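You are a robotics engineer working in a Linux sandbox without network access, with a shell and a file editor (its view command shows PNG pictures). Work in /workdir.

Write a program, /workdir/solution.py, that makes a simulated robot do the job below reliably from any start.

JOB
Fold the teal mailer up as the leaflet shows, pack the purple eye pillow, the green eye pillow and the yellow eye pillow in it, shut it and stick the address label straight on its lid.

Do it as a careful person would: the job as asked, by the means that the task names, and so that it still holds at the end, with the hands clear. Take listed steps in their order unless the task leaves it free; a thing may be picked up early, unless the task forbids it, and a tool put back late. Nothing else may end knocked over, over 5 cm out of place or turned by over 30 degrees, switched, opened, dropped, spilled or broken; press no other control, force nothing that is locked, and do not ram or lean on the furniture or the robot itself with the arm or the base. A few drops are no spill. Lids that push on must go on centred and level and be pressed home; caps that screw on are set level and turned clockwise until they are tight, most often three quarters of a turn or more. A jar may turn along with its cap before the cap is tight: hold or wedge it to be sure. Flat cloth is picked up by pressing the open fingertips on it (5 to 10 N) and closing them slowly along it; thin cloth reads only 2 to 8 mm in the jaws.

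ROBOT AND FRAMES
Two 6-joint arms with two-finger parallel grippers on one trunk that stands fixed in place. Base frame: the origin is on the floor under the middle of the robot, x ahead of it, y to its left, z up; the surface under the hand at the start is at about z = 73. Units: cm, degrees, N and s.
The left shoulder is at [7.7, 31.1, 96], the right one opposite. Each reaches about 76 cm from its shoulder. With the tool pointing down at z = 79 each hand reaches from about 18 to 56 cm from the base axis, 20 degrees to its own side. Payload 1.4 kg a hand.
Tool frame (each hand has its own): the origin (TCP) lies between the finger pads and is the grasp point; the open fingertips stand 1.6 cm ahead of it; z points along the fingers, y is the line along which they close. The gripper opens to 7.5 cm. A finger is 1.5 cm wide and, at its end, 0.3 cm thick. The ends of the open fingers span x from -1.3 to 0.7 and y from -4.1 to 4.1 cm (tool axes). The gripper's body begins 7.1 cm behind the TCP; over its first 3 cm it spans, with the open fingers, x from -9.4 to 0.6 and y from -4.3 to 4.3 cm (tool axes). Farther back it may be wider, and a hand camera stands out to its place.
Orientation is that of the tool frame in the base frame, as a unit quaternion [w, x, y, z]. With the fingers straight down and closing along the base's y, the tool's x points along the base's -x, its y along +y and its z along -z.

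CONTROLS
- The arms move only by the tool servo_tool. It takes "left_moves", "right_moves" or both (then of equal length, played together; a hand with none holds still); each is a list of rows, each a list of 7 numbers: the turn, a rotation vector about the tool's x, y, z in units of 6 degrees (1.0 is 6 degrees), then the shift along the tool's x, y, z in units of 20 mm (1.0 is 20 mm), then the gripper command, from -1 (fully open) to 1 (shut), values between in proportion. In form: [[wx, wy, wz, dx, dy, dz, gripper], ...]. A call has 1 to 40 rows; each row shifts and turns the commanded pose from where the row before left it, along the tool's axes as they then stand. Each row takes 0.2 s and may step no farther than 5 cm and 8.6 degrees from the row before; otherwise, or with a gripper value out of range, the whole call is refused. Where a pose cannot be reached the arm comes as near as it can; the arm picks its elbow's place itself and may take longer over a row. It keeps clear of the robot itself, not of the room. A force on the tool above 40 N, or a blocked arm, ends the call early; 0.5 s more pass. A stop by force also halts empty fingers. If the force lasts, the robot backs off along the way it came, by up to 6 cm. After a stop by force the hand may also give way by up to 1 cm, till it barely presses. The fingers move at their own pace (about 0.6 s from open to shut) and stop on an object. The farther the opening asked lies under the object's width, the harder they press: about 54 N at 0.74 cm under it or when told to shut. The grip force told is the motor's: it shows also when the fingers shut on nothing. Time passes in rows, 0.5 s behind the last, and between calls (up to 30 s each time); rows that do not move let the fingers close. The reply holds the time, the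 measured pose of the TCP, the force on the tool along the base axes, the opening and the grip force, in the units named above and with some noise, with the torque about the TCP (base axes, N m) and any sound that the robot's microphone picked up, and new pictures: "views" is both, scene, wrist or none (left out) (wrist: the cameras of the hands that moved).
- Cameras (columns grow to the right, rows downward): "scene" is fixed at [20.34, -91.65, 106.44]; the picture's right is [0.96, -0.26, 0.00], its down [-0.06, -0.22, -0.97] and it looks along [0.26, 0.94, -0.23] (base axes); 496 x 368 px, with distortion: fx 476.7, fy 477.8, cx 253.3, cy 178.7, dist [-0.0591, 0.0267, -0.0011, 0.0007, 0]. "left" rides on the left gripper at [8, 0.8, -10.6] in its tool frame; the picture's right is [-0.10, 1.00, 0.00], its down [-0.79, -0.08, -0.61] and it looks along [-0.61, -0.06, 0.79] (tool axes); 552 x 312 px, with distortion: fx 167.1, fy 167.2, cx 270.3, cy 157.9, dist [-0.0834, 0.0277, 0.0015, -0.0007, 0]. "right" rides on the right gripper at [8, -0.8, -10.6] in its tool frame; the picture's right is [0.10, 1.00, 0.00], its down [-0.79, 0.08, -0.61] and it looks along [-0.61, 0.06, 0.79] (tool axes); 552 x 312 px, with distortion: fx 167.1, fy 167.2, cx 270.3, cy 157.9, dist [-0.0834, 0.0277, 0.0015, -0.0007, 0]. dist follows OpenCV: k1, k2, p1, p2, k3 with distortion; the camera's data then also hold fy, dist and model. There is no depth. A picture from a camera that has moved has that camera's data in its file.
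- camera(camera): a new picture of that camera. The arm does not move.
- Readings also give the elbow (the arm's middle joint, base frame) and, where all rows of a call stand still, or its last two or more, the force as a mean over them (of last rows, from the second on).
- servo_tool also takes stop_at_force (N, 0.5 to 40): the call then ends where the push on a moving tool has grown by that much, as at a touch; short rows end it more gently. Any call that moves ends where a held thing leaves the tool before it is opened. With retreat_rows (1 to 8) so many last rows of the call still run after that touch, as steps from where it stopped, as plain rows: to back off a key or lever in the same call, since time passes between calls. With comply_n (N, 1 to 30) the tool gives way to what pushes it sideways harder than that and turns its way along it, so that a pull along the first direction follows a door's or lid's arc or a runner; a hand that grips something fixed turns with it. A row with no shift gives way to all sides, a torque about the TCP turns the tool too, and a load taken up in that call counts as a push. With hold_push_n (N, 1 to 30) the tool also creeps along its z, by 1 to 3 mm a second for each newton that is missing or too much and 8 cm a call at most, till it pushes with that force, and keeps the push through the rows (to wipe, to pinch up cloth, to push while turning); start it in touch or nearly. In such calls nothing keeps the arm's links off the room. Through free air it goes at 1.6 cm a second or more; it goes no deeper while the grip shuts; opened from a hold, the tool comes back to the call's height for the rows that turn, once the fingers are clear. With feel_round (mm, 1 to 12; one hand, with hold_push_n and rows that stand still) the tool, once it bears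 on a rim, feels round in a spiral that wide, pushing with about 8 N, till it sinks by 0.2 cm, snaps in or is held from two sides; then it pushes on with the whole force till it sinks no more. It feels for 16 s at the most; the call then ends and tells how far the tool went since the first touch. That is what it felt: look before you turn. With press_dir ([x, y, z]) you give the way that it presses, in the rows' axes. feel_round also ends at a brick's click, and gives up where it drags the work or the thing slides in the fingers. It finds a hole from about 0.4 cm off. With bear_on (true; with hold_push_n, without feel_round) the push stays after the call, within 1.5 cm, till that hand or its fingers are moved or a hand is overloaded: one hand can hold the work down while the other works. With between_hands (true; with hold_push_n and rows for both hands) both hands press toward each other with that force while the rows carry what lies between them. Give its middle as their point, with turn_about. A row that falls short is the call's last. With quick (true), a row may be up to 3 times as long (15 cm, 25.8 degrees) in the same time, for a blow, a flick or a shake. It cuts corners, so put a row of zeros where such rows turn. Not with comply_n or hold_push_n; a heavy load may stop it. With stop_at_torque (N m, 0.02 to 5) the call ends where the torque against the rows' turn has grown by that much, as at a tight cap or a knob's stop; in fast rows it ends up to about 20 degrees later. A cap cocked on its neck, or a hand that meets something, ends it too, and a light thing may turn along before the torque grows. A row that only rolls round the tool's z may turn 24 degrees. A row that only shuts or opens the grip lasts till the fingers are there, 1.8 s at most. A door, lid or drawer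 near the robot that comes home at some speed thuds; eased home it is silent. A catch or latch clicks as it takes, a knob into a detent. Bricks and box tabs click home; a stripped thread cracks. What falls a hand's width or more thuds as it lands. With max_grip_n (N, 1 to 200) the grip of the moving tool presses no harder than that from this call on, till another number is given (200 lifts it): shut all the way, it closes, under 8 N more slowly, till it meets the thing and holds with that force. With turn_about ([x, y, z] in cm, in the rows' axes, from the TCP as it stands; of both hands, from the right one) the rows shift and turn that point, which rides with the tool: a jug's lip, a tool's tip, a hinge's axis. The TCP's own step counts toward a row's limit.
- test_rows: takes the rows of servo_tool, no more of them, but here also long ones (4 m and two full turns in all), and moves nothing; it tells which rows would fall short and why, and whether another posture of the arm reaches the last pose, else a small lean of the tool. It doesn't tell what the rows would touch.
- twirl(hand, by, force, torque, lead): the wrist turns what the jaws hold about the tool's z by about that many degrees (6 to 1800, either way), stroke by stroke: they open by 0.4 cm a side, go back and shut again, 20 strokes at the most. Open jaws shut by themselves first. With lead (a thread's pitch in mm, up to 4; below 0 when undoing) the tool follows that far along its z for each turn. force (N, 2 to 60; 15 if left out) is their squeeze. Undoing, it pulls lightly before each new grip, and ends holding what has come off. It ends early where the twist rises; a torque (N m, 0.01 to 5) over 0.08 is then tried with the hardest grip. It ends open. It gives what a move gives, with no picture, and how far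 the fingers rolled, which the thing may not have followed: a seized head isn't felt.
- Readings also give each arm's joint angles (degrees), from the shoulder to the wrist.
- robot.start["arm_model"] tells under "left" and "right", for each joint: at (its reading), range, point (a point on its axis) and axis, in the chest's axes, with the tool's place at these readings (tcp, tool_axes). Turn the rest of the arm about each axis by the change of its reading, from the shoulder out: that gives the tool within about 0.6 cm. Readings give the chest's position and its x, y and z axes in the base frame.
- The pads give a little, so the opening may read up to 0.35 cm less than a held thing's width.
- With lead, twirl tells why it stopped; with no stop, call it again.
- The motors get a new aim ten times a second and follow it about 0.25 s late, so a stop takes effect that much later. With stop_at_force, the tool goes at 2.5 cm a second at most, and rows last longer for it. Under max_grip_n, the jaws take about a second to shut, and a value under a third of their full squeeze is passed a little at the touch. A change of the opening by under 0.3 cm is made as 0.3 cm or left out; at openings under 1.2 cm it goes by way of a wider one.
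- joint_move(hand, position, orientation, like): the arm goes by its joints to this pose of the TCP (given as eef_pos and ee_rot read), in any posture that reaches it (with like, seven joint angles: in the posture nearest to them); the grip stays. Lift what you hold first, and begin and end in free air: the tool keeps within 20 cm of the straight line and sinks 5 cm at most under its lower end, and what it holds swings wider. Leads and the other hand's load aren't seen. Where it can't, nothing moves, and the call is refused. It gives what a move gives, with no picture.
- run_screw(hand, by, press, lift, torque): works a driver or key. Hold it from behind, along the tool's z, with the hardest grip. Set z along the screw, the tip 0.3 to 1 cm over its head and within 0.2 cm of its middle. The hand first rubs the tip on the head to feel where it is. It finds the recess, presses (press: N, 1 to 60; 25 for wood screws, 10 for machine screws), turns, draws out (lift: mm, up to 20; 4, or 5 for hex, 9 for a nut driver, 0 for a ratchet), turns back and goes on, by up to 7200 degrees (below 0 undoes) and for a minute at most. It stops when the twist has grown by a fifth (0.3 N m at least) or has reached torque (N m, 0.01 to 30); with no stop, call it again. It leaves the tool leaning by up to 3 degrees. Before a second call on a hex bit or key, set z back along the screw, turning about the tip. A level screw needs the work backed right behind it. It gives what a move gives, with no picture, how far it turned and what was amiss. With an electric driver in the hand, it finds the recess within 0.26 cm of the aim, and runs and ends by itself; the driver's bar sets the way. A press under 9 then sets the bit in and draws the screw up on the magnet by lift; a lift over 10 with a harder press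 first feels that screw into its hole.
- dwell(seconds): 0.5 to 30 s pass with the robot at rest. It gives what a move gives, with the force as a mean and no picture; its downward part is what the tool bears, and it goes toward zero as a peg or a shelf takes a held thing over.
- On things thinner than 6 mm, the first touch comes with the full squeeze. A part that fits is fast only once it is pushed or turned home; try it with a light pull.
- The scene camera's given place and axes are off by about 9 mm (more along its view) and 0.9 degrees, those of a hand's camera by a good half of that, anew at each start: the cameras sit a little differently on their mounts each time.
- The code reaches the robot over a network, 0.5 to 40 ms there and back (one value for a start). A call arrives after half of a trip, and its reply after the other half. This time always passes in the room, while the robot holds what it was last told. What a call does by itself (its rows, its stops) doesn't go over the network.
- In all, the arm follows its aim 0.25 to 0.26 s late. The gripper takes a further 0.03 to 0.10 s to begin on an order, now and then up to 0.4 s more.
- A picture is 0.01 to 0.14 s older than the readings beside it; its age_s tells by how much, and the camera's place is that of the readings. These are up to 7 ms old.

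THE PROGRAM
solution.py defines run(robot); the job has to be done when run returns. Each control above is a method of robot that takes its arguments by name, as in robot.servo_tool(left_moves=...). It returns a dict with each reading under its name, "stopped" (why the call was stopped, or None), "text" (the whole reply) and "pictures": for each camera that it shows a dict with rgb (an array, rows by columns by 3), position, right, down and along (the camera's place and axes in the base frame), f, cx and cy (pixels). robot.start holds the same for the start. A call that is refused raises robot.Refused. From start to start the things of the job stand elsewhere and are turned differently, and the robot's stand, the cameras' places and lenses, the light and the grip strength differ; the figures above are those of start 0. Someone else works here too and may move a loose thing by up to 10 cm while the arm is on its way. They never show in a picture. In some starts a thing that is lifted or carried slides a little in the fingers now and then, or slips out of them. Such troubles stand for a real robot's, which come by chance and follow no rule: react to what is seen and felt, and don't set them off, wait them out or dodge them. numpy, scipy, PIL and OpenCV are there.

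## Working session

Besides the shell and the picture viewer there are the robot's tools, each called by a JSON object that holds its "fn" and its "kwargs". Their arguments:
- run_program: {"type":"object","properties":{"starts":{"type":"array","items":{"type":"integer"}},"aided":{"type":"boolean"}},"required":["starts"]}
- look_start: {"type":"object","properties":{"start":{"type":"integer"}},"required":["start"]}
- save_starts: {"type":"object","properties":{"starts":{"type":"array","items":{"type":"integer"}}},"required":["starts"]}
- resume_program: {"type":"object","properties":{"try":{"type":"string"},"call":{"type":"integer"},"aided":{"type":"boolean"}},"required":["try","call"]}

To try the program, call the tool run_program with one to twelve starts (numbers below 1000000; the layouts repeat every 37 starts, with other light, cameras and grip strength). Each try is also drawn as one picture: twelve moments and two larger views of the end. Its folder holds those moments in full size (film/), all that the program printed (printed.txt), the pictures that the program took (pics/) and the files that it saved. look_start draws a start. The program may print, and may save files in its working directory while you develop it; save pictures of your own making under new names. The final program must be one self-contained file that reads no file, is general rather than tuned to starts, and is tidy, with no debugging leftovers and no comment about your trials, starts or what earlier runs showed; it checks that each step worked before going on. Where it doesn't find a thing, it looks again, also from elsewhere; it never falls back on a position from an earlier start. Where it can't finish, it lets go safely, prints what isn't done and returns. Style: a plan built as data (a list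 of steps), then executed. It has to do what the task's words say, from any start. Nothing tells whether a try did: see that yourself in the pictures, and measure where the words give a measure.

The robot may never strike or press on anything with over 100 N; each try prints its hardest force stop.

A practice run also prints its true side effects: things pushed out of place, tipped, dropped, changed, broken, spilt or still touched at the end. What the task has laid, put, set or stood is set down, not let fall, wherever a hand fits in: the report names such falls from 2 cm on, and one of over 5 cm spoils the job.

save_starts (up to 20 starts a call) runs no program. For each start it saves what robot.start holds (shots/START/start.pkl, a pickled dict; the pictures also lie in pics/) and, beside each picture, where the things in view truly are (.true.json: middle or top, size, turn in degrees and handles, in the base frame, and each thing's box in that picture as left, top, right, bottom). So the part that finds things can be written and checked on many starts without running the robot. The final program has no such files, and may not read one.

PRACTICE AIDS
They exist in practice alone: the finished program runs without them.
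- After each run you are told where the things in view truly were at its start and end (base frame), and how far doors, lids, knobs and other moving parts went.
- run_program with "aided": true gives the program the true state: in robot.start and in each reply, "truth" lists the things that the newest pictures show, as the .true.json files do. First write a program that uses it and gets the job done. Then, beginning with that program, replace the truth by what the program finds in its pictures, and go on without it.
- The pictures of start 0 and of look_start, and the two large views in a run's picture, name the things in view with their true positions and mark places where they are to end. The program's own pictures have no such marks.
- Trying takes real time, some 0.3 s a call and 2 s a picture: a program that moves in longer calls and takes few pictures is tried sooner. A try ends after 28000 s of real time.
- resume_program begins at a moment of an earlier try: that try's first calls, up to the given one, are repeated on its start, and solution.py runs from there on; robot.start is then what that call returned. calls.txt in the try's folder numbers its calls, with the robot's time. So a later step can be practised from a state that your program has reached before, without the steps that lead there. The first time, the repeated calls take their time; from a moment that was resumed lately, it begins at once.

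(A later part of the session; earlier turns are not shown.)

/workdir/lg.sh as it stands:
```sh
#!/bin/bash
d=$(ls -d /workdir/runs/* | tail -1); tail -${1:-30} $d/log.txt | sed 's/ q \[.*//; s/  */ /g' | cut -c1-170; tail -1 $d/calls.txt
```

{"fn": "resume_program", "kwargs": {"try": "065_start30", "call": 295, "aided": true}}

```text
start 30: the program ran to its end; ended at 424 s after 27 calls; force stops 0; side effects: order box right side is still touched; order box right inner is still touched; order box right roll is still touched; picture: runs/066_start30/film.png
truly, at the start (base frame, cm): teal mailer middle [36.7, -0.6, 73.1], turned -88.0 degrees; eye pillow middle [27.8, 32.5, 73.9], turned 168.0 degrees; teal mailer inside top [37.1, -0.6, 73.3], turned -88.0 degrees; eye pillow middle [40.8, 34.3, 73.9], turned -74.0 degrees; eye pillow middle [60.6, 27.5, 73.9], turned 162.0 degrees; address label middle [46.6, -32.0, 80.5], turned -115.0 degrees; foam insert middle [36.7, 53.5, 75.3], turned -89.0 degrees; teal mailer front wall middle [26.8, -1.0, 73.1], turned to 0.0 degrees (shut 90.0, open 0.0); teal mailer right front ear middle [27.5, -14.5, 73.1], turned to -0.0 degrees (shut 90.0, open 0.0); gift tray middle [36.7, 72.0, 75.1], turned -90.0 degrees; teal mailer right outer wall middle [37.3, -14.7, 73.1], turned to 0.0 degrees (shut 90.0, open 0.0); teal mailer left front ear middle [26.3, 12.4, 73.1], turned to -0.0 degrees (shut 90.0, open 0.0); teal mailer right wall top middle [37.4, -18.3, 73.1], turned to 0.0 degrees (shut 90.0, open 0.0); teal mailer left outer wall middle [36.1, 13.5, 73.1], turned to 0.0 degrees (shut 90.0, open 0.0); teal mailer back wall middle [46.6, -0.2, 73.1], turned to -0.0 degrees (shut 90.0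, open 0.0); teal mailer right inner wall middle [37.6, -21.8, 73.1], turned to 0.0 degrees (shut 90.0, open 0.0)
truly, at the end (base frame, cm): teal mailer middle [41.1, -1.6, 73.1], turned -92.0 degrees; eye pillow middle [27.8, 32.5, 73.9], turned 168.0 degrees; eye pillow middle [40.8, 34.3, 73.9], turned -74.0 degrees; eye pillow middle [61.1, 22.6, 73.9], turned 163.0 degrees; address label middle [46.6, -32.0, 80.5], turned -115.0 degrees; teal mailer left inner wall middle [41.5, 8.5, 76.4], turned to 88.6 degrees (shut 90.0, open 0.0); teal mailer right outer wall middle [40.7, -12.4, 76.4], turned to 90.1 degrees (shut 90.0, open 0.0); teal mailer right inner wall middle [40.8, -11.8, 76.5], turned to 92.1 degrees (shut 90.0, open 0.0); teal mailer left outer wall middle [41.5, 9.3, 76.4], turned to 89.6 degrees (shut 90.0, open 0.0); teal mailer left wall top middle [41.5, 8.9, 79.6], turned to 90.8 degrees (shut 90.0, open 0.0); teal mailer right front ear middle [37.0, -12.0, 76.4], turned to 89.7 degrees (shut 90.0, open 0.0); teal mailer right wall top middle [40.8, -12.1, 79.7], turned to 88.4 degrees (shut 90.0, open 0.0); teal mailer left front ear middle [37.7, 9.0, 76.4], turned to 89.6 degrees (shut 90.0, open 0.0); teal mailer left lid wing middle [48.4, 10.3, 86.3], turned to 8.2 degrees (shut 90.0, open 0.0); teal mailer back wall middle [47.9, -1.8, 76.4], turned to 88.2 degrees (shut 90.0, open 0.0); teal mailer front wall middle [34.4, -1.4, 76.4], turned to 88.2 degrees (shut 90.0, open 0.0)
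truly, parts that move: teal mailer front wall turns from 90 (shut) to 0 (open) degrees: 0 at the start, 0 to 88.2 on the way, 88.2 at the end; teal mailer right front ear turns from 90 (shut) to 0 (open) degrees: -0 at the start, -0 to 89.9 on the way, 89.7 at the end; teal mailer right outer wall turns from 90 (shut) to 0 (open) degrees: 0 at the start, 0 to 90.3 on the way, 90.1 at the end; teal mailer left front ear turns from 90 (shut) to 0 (open) degrees: -0 at the start, -0 to 90.4 on the way, 89.6 at the end; teal mailer right wall top turns from 90 (shut) to 0 (open) degrees: 0 at the start, 0 to 88.4 on the way, 88.4 at the end; teal mailer left outer wall turns from 90 (shut) to 0 (open) degrees: 0 at the start, 0 to 90.4 on the way, 89.6 at the end; teal mailer back wall turns from 90 (shut) to 0 (open) degrees: -0 at the start, -0 to 88.2 on the way, 88.2 at the end; teal mailer right inner wall turns from 90 (shut) to 0 (open) degrees: 0 at the start, 0 to 92.4 on the way, 92.1 at the end
```

```bash
cd /workdir; ./lg.sh 49
```

```text
resumed True
on [89.7, 69.9, 106.5] tip v 9.75 z 0.02 err [ 0.05 -0.19 0.4 ] push [ 4. -1. -6.] 1.68 0.1
15 [89.7, 70.2, 106.2] tip v 9.75 z 0.02 err [-0.14 -0.17 0.13] push [ 3. -1. -19.] 1.66 0.0
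28 [89.6, 70.5, 105.9] tip v 9.75 z 0.02 err [-0.68 0.11 -0.6 ] push [ 2. 1. -28.] 1.66 0.1
('grip', 4) [90.4, 68.8, 110.0] tip v 10.03 z 0.01 err [-0.11 0.04 0.09] push [ 3. -1. -19.] 0.97 22.7
('grip', 6) [90.4, 68.7, 110.2] tip v 10.04 z 0.01 err [-0.1 0.05 0.09] push [ 3. -1. -19.] 0.97 21.9
('grip', 8) [90.2, 72.1, 108.0] tip v 10.16 z -0.02 err [-0.1 0.09 0.07] push [ 3. -1. -19.] 0.9 18.9
('grip', 11) [90.1, 73.4, 106.8] tip v 10.17 z -0.04 err [-0.1 0.09 0.06] push [ 3. -1. -19.] 0.9 18.6
('grip', 15) [90.0, 74.4, 105.8] tip v 10.17 z -0.05 err [-0.1 0.09 0.05] push [ 3. -1. -19.] 0.9 18.9
('grip', 20) [90.0, 75.0, 105.2] tip v 10.17 z -0.05 err [-0.1 0.09 0.04] push [ 3. -1. -18.] 0.9 19.1
('grip', 50) [90.2, 74.8, 105.4] tip v 10.17 z -0.05 err [-0.09 0.08 0.06] push [ 3. -1. -19.] 0.85 49.0
30 [90.3, 75.0, 105.3] tip v 10.18 z -0.06 err [-0.67 0.35 -0.7 ] push [ 1. 0. -30.] 0.85 47.9
 !! ['heard: click, click']
eased [89.6, 90.8, 89.2] tip v 10.12 z -0.23 err [-0.7 0.33 -0.83] push [ 0. 1. -28.] 1.24 0.1
off [89.6, 90.8, 88.6] tip v 10.05 z -0.23 err [ 0.15 -0.27 -0.03] push [-2. 2. 3.] 1.96 0.1
322 423.7 s camera
```

```bash
cd /workdir; ls; wc -l *.py; cat core.py
```

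```text
__pycache__
ba.py
box.py
cal.py
cal2.py
cam.py
colfit.py
core.py
crop.py
dp.py
ex.py
fit.py
fitk.py
flat.py
kin.py
last.sh
lay.py
lg.sh
lib.py
mock.py
mont.py
old
ops.py
pics
poses.pkl
runs
shots
solution.py
start0
tab.py
tab2.py
tips.py
v
   24 ba.py
   45 box.py
   43 cal.py
   48 cal2.py
   20 cam.py
   23 colfit.py
  211 core.py
    8 crop.py
   37 dp.py
   15 ex.py
   66 fit.py
   18 fitk.py
   19 flat.py
   41 kin.py
   36 lay.py
  104 lib.py
   34 mock.py
   12 mont.py
  208 ops.py
   17 solution.py
   18 tab.py
   24 tab2.py
   39 tips.py
 1110 total
import numpy as np, cv2, pickle, time, glob, copy, re
from scipy.spatial.transform import Rotation as Rot
from scipy.spatial import cKDTree
LOG=None
def log(*a):
    global LOG
    if LOG is None: LOG=open('log.txt','w')
    np.set_printoptions(precision=2,suppress=True,linewidth=220)
    print(*[round(float(x),2) if isinstance(x,float) else x for x in a],file=LOG,flush=True)
EX,EY,EZ=np.eye(3); O3=np.zeros(3)
HANDS=('left','right'); SIDE={'left':1,'right':-1}; OTHER={'left':'right','right':'left'}
def A(*v): return np.array(v,float)
def sind(a): return np.sin(np.radians(a))
def cosd(a): return np.cos(np.radians(a))
def rv(v): return Rot.from_rotvec(np.asarray(v,float)).as_matrix()
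def logR(R): return Rot.from_matrix(R).as_rotvec()
def unit(v): v=np.asarray(v,float); return v/np.linalg.norm(v,axis=-1,keepdims=True)
def rot(axis,deg): return rv(np.multiply.outer(np.radians(deg),unit(axis)))
def quat(q): return Rot.from_quat([q[1],q[2],q[3],q[0]]).as_matrix()
def cross(a,b): return np.cross(a,b)
def tr(R): return np.swapaxes(R,-1,-2)
def mv(R,v): return (R@np.asarray(v,float)[...,None])[...,0]
def frame(z,x=None,y=None):
    z=unit(z)
    if x is not None: x=np.asarray(x,float); x=unit(x-z*(x@z)); y=cross(z,x)
    else: y=np.asarray(y,float); y=unit(y-z*(y@z)); x=cross(y,z)
    return np.column_stack([x,y,z])
KP=A(80,80,80,10,10,10)
RANGE=A((-148,173),(-88,118),(2,175),(-88,88),(2,178),(-118,118))
PLAY=A(.22,.32,.3,.28,.3,.25)
WRIST=A(4.4,0,16.63); FORE=A(-6,0,24.5)
def hand_balls(o,k):
    S=[]
    for s in(-1,1):
        for z,xm,th in((1.3,-.9,.35),(0,-1.6,.6),(-1.5,-2.6,1.0),(-3,-4,1.4),(-4.5,-5.6,1.9),(-6,-7.6,2.4)):
            r=max(th/2,.3); S+=[(x,s*(o/2+th/2),z,r,0) for x in np.linspace(xm+r,.6-r,max(2,int((.6-xm)/1.2)))]
    S+=[(x,y,-8.6,1.6,1) for x in(-7.9,-5.5,-3.3,-.9) for y in(-3.3,-1.1,1.1,3.3)]
    S+=[(-4.4,0,z,3,2) for z in(-12,-14.5,-17,-19)]+[(x,0,-11,1,3) for x in(0,2,4,6)]+[(8.5,.8*k,-11.2,1.8,3)]
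    return np.array(S)
NAMES=['finger','plate','motor','camera','wrist','forearm','upper']
class Arm:
    def __init__(s,start,h):
        s.k=SIDE[h]; s.base=A(*start['chest position'])+A(6,30*s.k,0); s.x=np.zeros(24); s.dp=O3; s.dR=np.eye(3)
    def chain(s,q):
        q=np.moveaxis(q,-1,0); R1=rot(EZ,-s.k*q[0]); R2,R3,R4=(R1@rot(EY,a) for a in np.cumsum(q[1:4],0)); R5=R4@rot(EX,s.k*(90-q[4])); R=R5@rot(EZ,-s.k*q[5])
        P2=s.base+2*R1[...,0]; P3=P2+26.4*R2[...,2]; P4=P3+R3@FORE; P5=P4+7.39*R4[...,2]
        return P5+R@WRIST,R,np.stack([P2*0+s.base,P2,P3,P4,P5,P5],-2),np.stack([-s.k*R1[...,2],R1[...,1],R1[...,1],R1[...,1],-s.k*R4[...,0],-s.k*R[...,2]],-2)
    def inverse(s,p,R):
        C=p-R@WRIST-s.base; yaw=np.degrees(np.arctan2(C[...,1],C[...,0])); M=rot(EZ,-yaw)@R
        pitch=np.degrees(np.arctan2(M[...,0,2],M[...,2,2])+np.pi/4)%360-45
        r=np.hypot(C[...,0],C[...,1])-2-7.39*sind(pitch); z=C[...,2]-7.39*cosd(pitch); L=np.linalg.norm(FORE)
        bend=np.arccos(np.clip((r*r+z*z-26.4**2-L*L)/(2*26.4*L),-1,1))
        q2=np.degrees(np.arctan2(r,z)-np.arctan2(L*np.sin(bend),26.4+L*np.cos(bend))); q3=np.degrees(bend-np.arctan2(FORE[0],FORE[2]))
        return np.stack([-s.k*yaw,q2,q3,pitch-q2-q3,90+s.k*np.degrees(np.arcsin(np.clip(M[...,1,2],-1,1))),-s.k*np.degrees(np.arctan2(M[...,1,0],M[...,1,1]))],-1)
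    def model(s,q,x):
        p,R,P,Ax=s.chain(q+x[:6]+x[18:24]*(q-A(30,40,95,40,90,0))/57); B=rv(np.radians(x[15:18])); R=B@R; o=s.base-4.1*EZ
        return o+x[12:15]+(p-o)@B.T+R@x[6:9],R@rv(np.radians(x[9:12]))
    def true(s,q): p,R=s.model(q,s.x); return p+s.dp,s.dR@R
    def solve(s,p,R):
        pn,Rn=p,R
        for _ in range(6):
            q=s.inverse(pn,Rn); pt,Rt=s.true(q); pn=pn+p-pt; Rn=R@tr(Rt)@Rn
        return q
    def margin(s,q):
        m=np.minimum(q-RANGE[:,0],RANGE[:,1]-q); m[...,2]=np.minimum(m[...,2],q[...,2]-25); return m
    def sag(s,q,F,at,T=O3):
        p,R,P,Ax=s.chain(q); return np.degrees((mv(cross(Ax,(p+mv(R,at))[...,None,:]-P),F)/100+mv(Ax,T))/KP)
    def balls(s,q,o):
        p,R=s.true(q); _,_,P,Ax=s.chain(q); H=hand_balls(o,s.k); t=np.linspace(0,1,8)[:,None]; P=P[...,None,:]; Ax=Ax[...,None,:]
        d=unit(P[...,3,:,:]-P[...,2,:,:]); k=P[...,2,:,:]+d*1.4+cross(d,Ax[...,2,:,:])*5.8
        C=np.concatenate([p[...,None,:]+H[:,:3]@tr(R),P[...,4,:,:]+s.k*5.45*Ax[...,4,:,:],P[...,3,:,:],k+(P[...,3,:,:]-k)*t,P[...,1,:,:]+(P[...,2,:,:]-P[...,1,:,:])*t],-2)
        return C,np.r_[H[:,3],3.4,4,[3.3]*8,[3.8]*8],np.r_[H[:,4],4,4,[5]*8,[6]*8].astype(int)
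class W:
    """waypoint: tool point `at` at p, orientation R, opening o, pushing with F"""
    def __init__(s,p,R,o=None,at=O3,F=O3,T=O3,joint=False,card=None): s.card=card;s.joint=joint;s.p=np.array(p,float);s.R=R;s.o=o;s.at=np.array(at,float);s.F=np.array(F,float);s.T=np.array(T,float)
    def point(s,at=O3): return s.p+s.R@(np.asarray(at,float)-s.at)
    def but(s,d=O3,**k):
        w=copy.copy(s); w.p=w.p+d; w.joint=False
        for a,v in k.items(): setattr(w,a,np.array(v,float) if a in('F','T','p') else v)
        return w
class Block:
    def __init__(s,c,yaw,size,room=1.,lean=0): s.c=A(*c); s.R=rot(EZ,yaw)@rot(EY,lean); s.half=A(*size)/2; s.room=room; s.yaw=yaw
    def distance(s,P):
        d=np.abs((P-s.c)@s.R)-s.half; return np.linalg.norm(np.maximum(d,0),axis=-1)+np.minimum(d.max(-1),0)
def tip(y=0.,x=-.2): return A(x,y,1.6)
def gaps(arm,q,o,other=None,cloud=None,fingers=False,blocks={}):
    """room to spare, by kind: all above 0 is good"""
    q=np.atleast_2d(q); C,r,n=arm.balls(q,o); m=arm.margin(q).min(0); out={'q%d'%(m.argmin()+1):(m.min()-4)/3}
    def put(name,D,sel): D=np.where(sel,D,99).min(0); out[name+':'+NAMES[n[D.argmin()]]]=D.min()
    put('table',C[...,2]-r-74.2,n>0)
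    put('shelf',np.hypot(np.maximum(C[...,0]-16.5,0),np.maximum(C[...,2]-83.4,0))-r-2,n<5)
    put('shoulder',np.linalg.norm(np.maximum(np.abs(np.abs(C)-A(8,30,90))-A(7,5,9),0),axis=-1)-r-2,n<4)
    if other is not None: put('arm',(np.linalg.norm(C[:,:,None]-other[0],axis=-1)-other[1]).min(-1)-r-2.2,n>=0)
    for k,c in (cloud or {}).items(): put(k,cKDTree(c).query(C)[0]-r-.5,n>=(0 if fingers else 1))
    for k,b in blocks.items(): put(k,b.distance(C)-r-b.room,n>=0)
    return out
def worst(g,lim=0): return ' '.join(f'{k}={v:.1f}' for k,v in sorted(g.items(),key=lambda e:e[1]) if v<lim)
SKIP=('pictures','text','truth','arm_model')
class Bot:
    def __init__(s,robot):
        s.r=robot; s.last=robot.start; s.mock=type(robot).__name__=='Mock'
        if s.mock: KP[:]=1e5; PLAY[:]=0
        s.arm={h:Arm(robot.start,h) for h in HANDS}
        s.clicks=0; s.cmd={}; s.way={}; s.qw={}; s.truth={}; s.t0=time.time(); s.rec=[]; s.mem={}; s.hist=[]; s.mount={}; s.watch=None; s.lead={}; s.trim={}
        for h in HANDS: s.sync(h); s.way[h].o=7.5
        s.note(robot.start)
        if s.last['clock']>0:
            best=None
            for f in sorted(glob.glob('/workdir/runs/*/state2.pkl'))[::-1]:
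                for e in pickle.load(open(f,'rb')):
                    if abs(e['last']['clock']-s.last['clock'])<.35 and all(np.abs(np.array(e['last'][h+'_eef_pos'])-s.last[h+'_eef_pos']).max()<.25 for h in HANDS): best=e
                if best: break
            if best: s.__dict__.update({k:v for k,v in best.items() if k!='last'})
            log('resumed',best is not None)
    def save(s):
        if s.mock: return
        s.hist.append(copy.deepcopy(dict(last={k:v for k,v in s.last.items() if k not in SKIP},**{k:getattr(s,k) for k in('cmd','way','qw','mem','arm','mount','lead','trim')})))
        pickle.dump(s.hist,open('state2.pkl','wb'))
    def note(s,r):
        for t in r.get('truth') or []: s.truth[t['name'].replace('teal mailer ','')]=t
    def read(s,h): return np.array(s.last[h+'_eef_pos']),quat(s.last[h+'_ee_rot'])
    def q(s,h): return s.arm[h].inverse(*s.read(h))
    def pose(s,h): return s.arm[h].true(s.q(h))
    def point(s,h,at): p,R=s.pose(h); return p+R@at
    def force(s,h): return np.array(s.last[h+'_ft_force'])
    def push(s,h,at=None):
        """force at the tool point from the joints' lag"""
        a=s.arm[h]; q=s.q(h); qc=a.inverse(*s.cmd[h]); p,R,P,Ax=a.chain(q)
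        J=cross(Ax,p+R@(s.way[h].at if at is None else at)-P)/100; w=A(1,1,1,3,3,3)
        return np.linalg.lstsq(J*w[:,None],np.radians(qc-q)*KP*w,rcond=None)[0]
    def sync(s,h):
        o=s.way[h].o if h in s.way else None
        s.cmd[h]=s.read(h); s.qw[h]=s.q(h); s.way[h]=W(*s.pose(h),o); s.lead[h]=np.zeros(6); s.trim[h]=np.zeros(6)
    def rebase(s,h):
        """after the arm's model changed"""
        w=s.way[h]; p,R=s.arm[h].true(s.qw[h]); s.way[h]=w.but(p=p+R@w.at,R=R)
    def took(s,r):
        s.last=r; s.note(r); s.clicks=getattr(s,'clicks',0)+r['text'].count('click')
        extra=[l for l in r['text'].split('\n') if l and not l.startswith(('left_','right_','clock','chest','left joints','right joints','stops so far'))]
        if extra or r['stopped']: log('   !!',r['stopped'] or extra)
        return r
    def path(s,way,speed,turn):
        """joint angles, loaded joint angles and opening, row by row"""
        n=len(next(iter(way.values()))); cur={h:s.way[h] for h in way}; q={h:s.qw[h] for h in way}; out={h:([],[],[]) for h in way}
        for i in range(n):
            k=1; end={}
            for h in way:
                a,b=cur[h],way[h][i]; end[h]=s.arm[h].solve(b.point(),b.R)
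                if b.o is None: b=way[h][i]=b.but(o=a.o)
                k=max(k,np.abs(end[h]-q[h]).max()/max(turn,40)*5,np.linalg.norm(b.p-a.point(b.at))/speed*5,np.degrees(np.linalg.norm(logR(a.R.T@b.R)))/turn*5,np.linalg.norm(b.F-a.F)/4)
            k=int(np.ceil(k-1e-3)); t=np.arange(1,k+1)[:,None]/k
            for h in way:
                a,b=cur[h],way[h][i]; arm=s.arm[h]; R=a.R@rv(logR(a.R.T@b.R)*t)
                Q=q[h]+(end[h]-q[h])*t if b.joint else arm.solve(a.point(b.at)*(1-t)+b.p*t-R@b.at,R)
                if s.watch: s.watch(h,Q,b)
                if not s.mock and arm.margin(Q).min()<0: log('   UNREACHABLE',h,i,b.p,Q[arm.margin(Q).min(1).argmin()]); raise RuntimeError('unreachable')
                if b.joint: s.trim[h]=np.zeros(6)
                lead=[]
                for d in np.diff(Q,axis=0,prepend=[q[h]]): s.lead[h]=np.clip(s.lead[h]+1.5*d,-PLAY,PLAY); lead.append(s.lead[h])
                out[h][0].extend(Q); out[h][1].extend(Q+lead+s.trim[h]+arm.sag(Q,a.F*(1-t),a.at,a.T*(1-t))+arm.sag(Q,b.F*t,b.at,b.T*t)); out[h][2].extend([b.o]*k)
                cur[h]=b; q[h]=end[h]
        return out,cur,q
    def rows(s,goals):
        """the rows that lead through these commanded poses, and for each row the goal that it serves"""
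        out={h:[] for h in goals}; cmd={h:s.cmd[h] for h in goals}; serves=[]
        for i in range(len(next(iter(goals.values())))):
            step={h:(g[i][0]-cmd[h][0],logR(cmd[h][1].T@g[i][1])) for h,g in goals.items()}
            m=int(max(max(np.linalg.norm(d)/4.8,np.degrees(np.linalg.norm(w))/8.4) for d,w in step.values()))+1; serves+=[i]*m
            for h,(d,w) in step.items():
                out[h]+=[[float(x) for x in(*(np.degrees(w)/6/m),*((cmd[h][1]@rv(w*l/m)).T@d/m/2),np.clip(1-goals[h][i][2]/3.75,-1,1))] for l in range(m)]
                cmd[h]=goals[h][i][:2]
        return out,serves
    def move(s,speed=10,turn=35,hold=0,**kw):
        way={h:kw.pop(h) for h in HANDS if h in kw}; way={h:list(w) if isinstance(w,(list,tuple)) else [w] for h,w in way.items()}
        path,cur,q=s.path(way,speed,turn); goals={h:list(zip(*s.arm[h].chain(np.array(path[h][1]))[:2],path[h][2])) for h in way}
        goals={h:g+g[-1:]*hold for h,g in goals.items()}; kept=dict(s.cmd); s.sounds=[]; bad=False
        for attempt in range(6):
            rows,serves=s.rows(goals)
            for a in range(0,len(serves),40):
                r=s.took(s.r.servo_tool(**{h+'_moves':rows[h][a:a+40] for h in goals},**kw))
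                bad=r['stopped'] or 'out of reach' in r['text']
                if bad: break
            if 'held thing' not in (r['stopped'] or ''): break
            i=serves[min(a+int(re.search(r'row (\d+)',r['stopped'])[1])-1,len(serves)-1)]; goals={h:g[i:] for h,g in goals.items()}; n=len(next(iter(goals.values())))
            for h in HANDS: s.cmd[h]=s.read(h); goals.setdefault(h,[(*kept[h],s.way[h].o)]*n)
        s.way.update(cur); s.qw.update(q); s.cmd.update({h:g[-1][:2] for h,g in goals.items()})
        if bad:
            for h in (HANDS if r['stopped'] else way): s.sync(h)
        s.save()
        if 'out of reach' in r['text']: raise RuntimeError('fell short')
        return not bad
    def settle(s,h,tol=.12):
        w=s.way[h]
        for i in range(3):
            p,R=s.pose(h); miss=max(np.linalg.norm(p+R@w.at-w.p),np.linalg.norm(logR(R@w.R.T))*10); log('    settle',h,p+R@w.at-w.p,np.degrees(logR(R@w.R.T)))
            if miss<tol: break
            s.trim[h]=s.trim[h]+s.qw[h]-s.q(h); s.move(**{h:w.but()})
    def wait(s,t): s.took(s.r.dwell(seconds=t)); s.save()
    def look(s,cam):
        r=s.r.camera(camera=cam); s.note(r)
        s.rec.append(dict(cam=cam,pic=r['pictures'][cam],read={k:v for k,v in s.last.items() if k not in SKIP},truth=r.get('truth')))
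        pickle.dump(s.rec,open('rec.pkl','wb'))
        return r['pictures'][cam]
    def state(s,tag='',cams=('scene',),hands=HANDS):
        s.truth={}
        for c in cams: s.look(c)
        m=s.truth.get('teal mailer',{})
        log(f'[{tag}] t={s.last["clock"]} n={len(s.rec)}',m.get('centre'),m.get('yaw'),m.get('tilt'),' '.join(''.join(w[0] for w in k.split())+('' if 'wing' not in k else 'g')+'=%d'%round(v['now']) for k,v in sorted(s.truth.items()) if 'now' in v and abs(v['now'])>1))
        for h in hands:
            w=s.way[h]; p,R=s.pose(h)
            log('    ',h,'err',p+R@w.at-w.p,np.degrees(logR(R@w.R.T)).round(1),'push',s.push(h).round(1),'o',s.last[h+'_opening'],s.last[h+'_grip_force'],'q',s.q(h).round())
```

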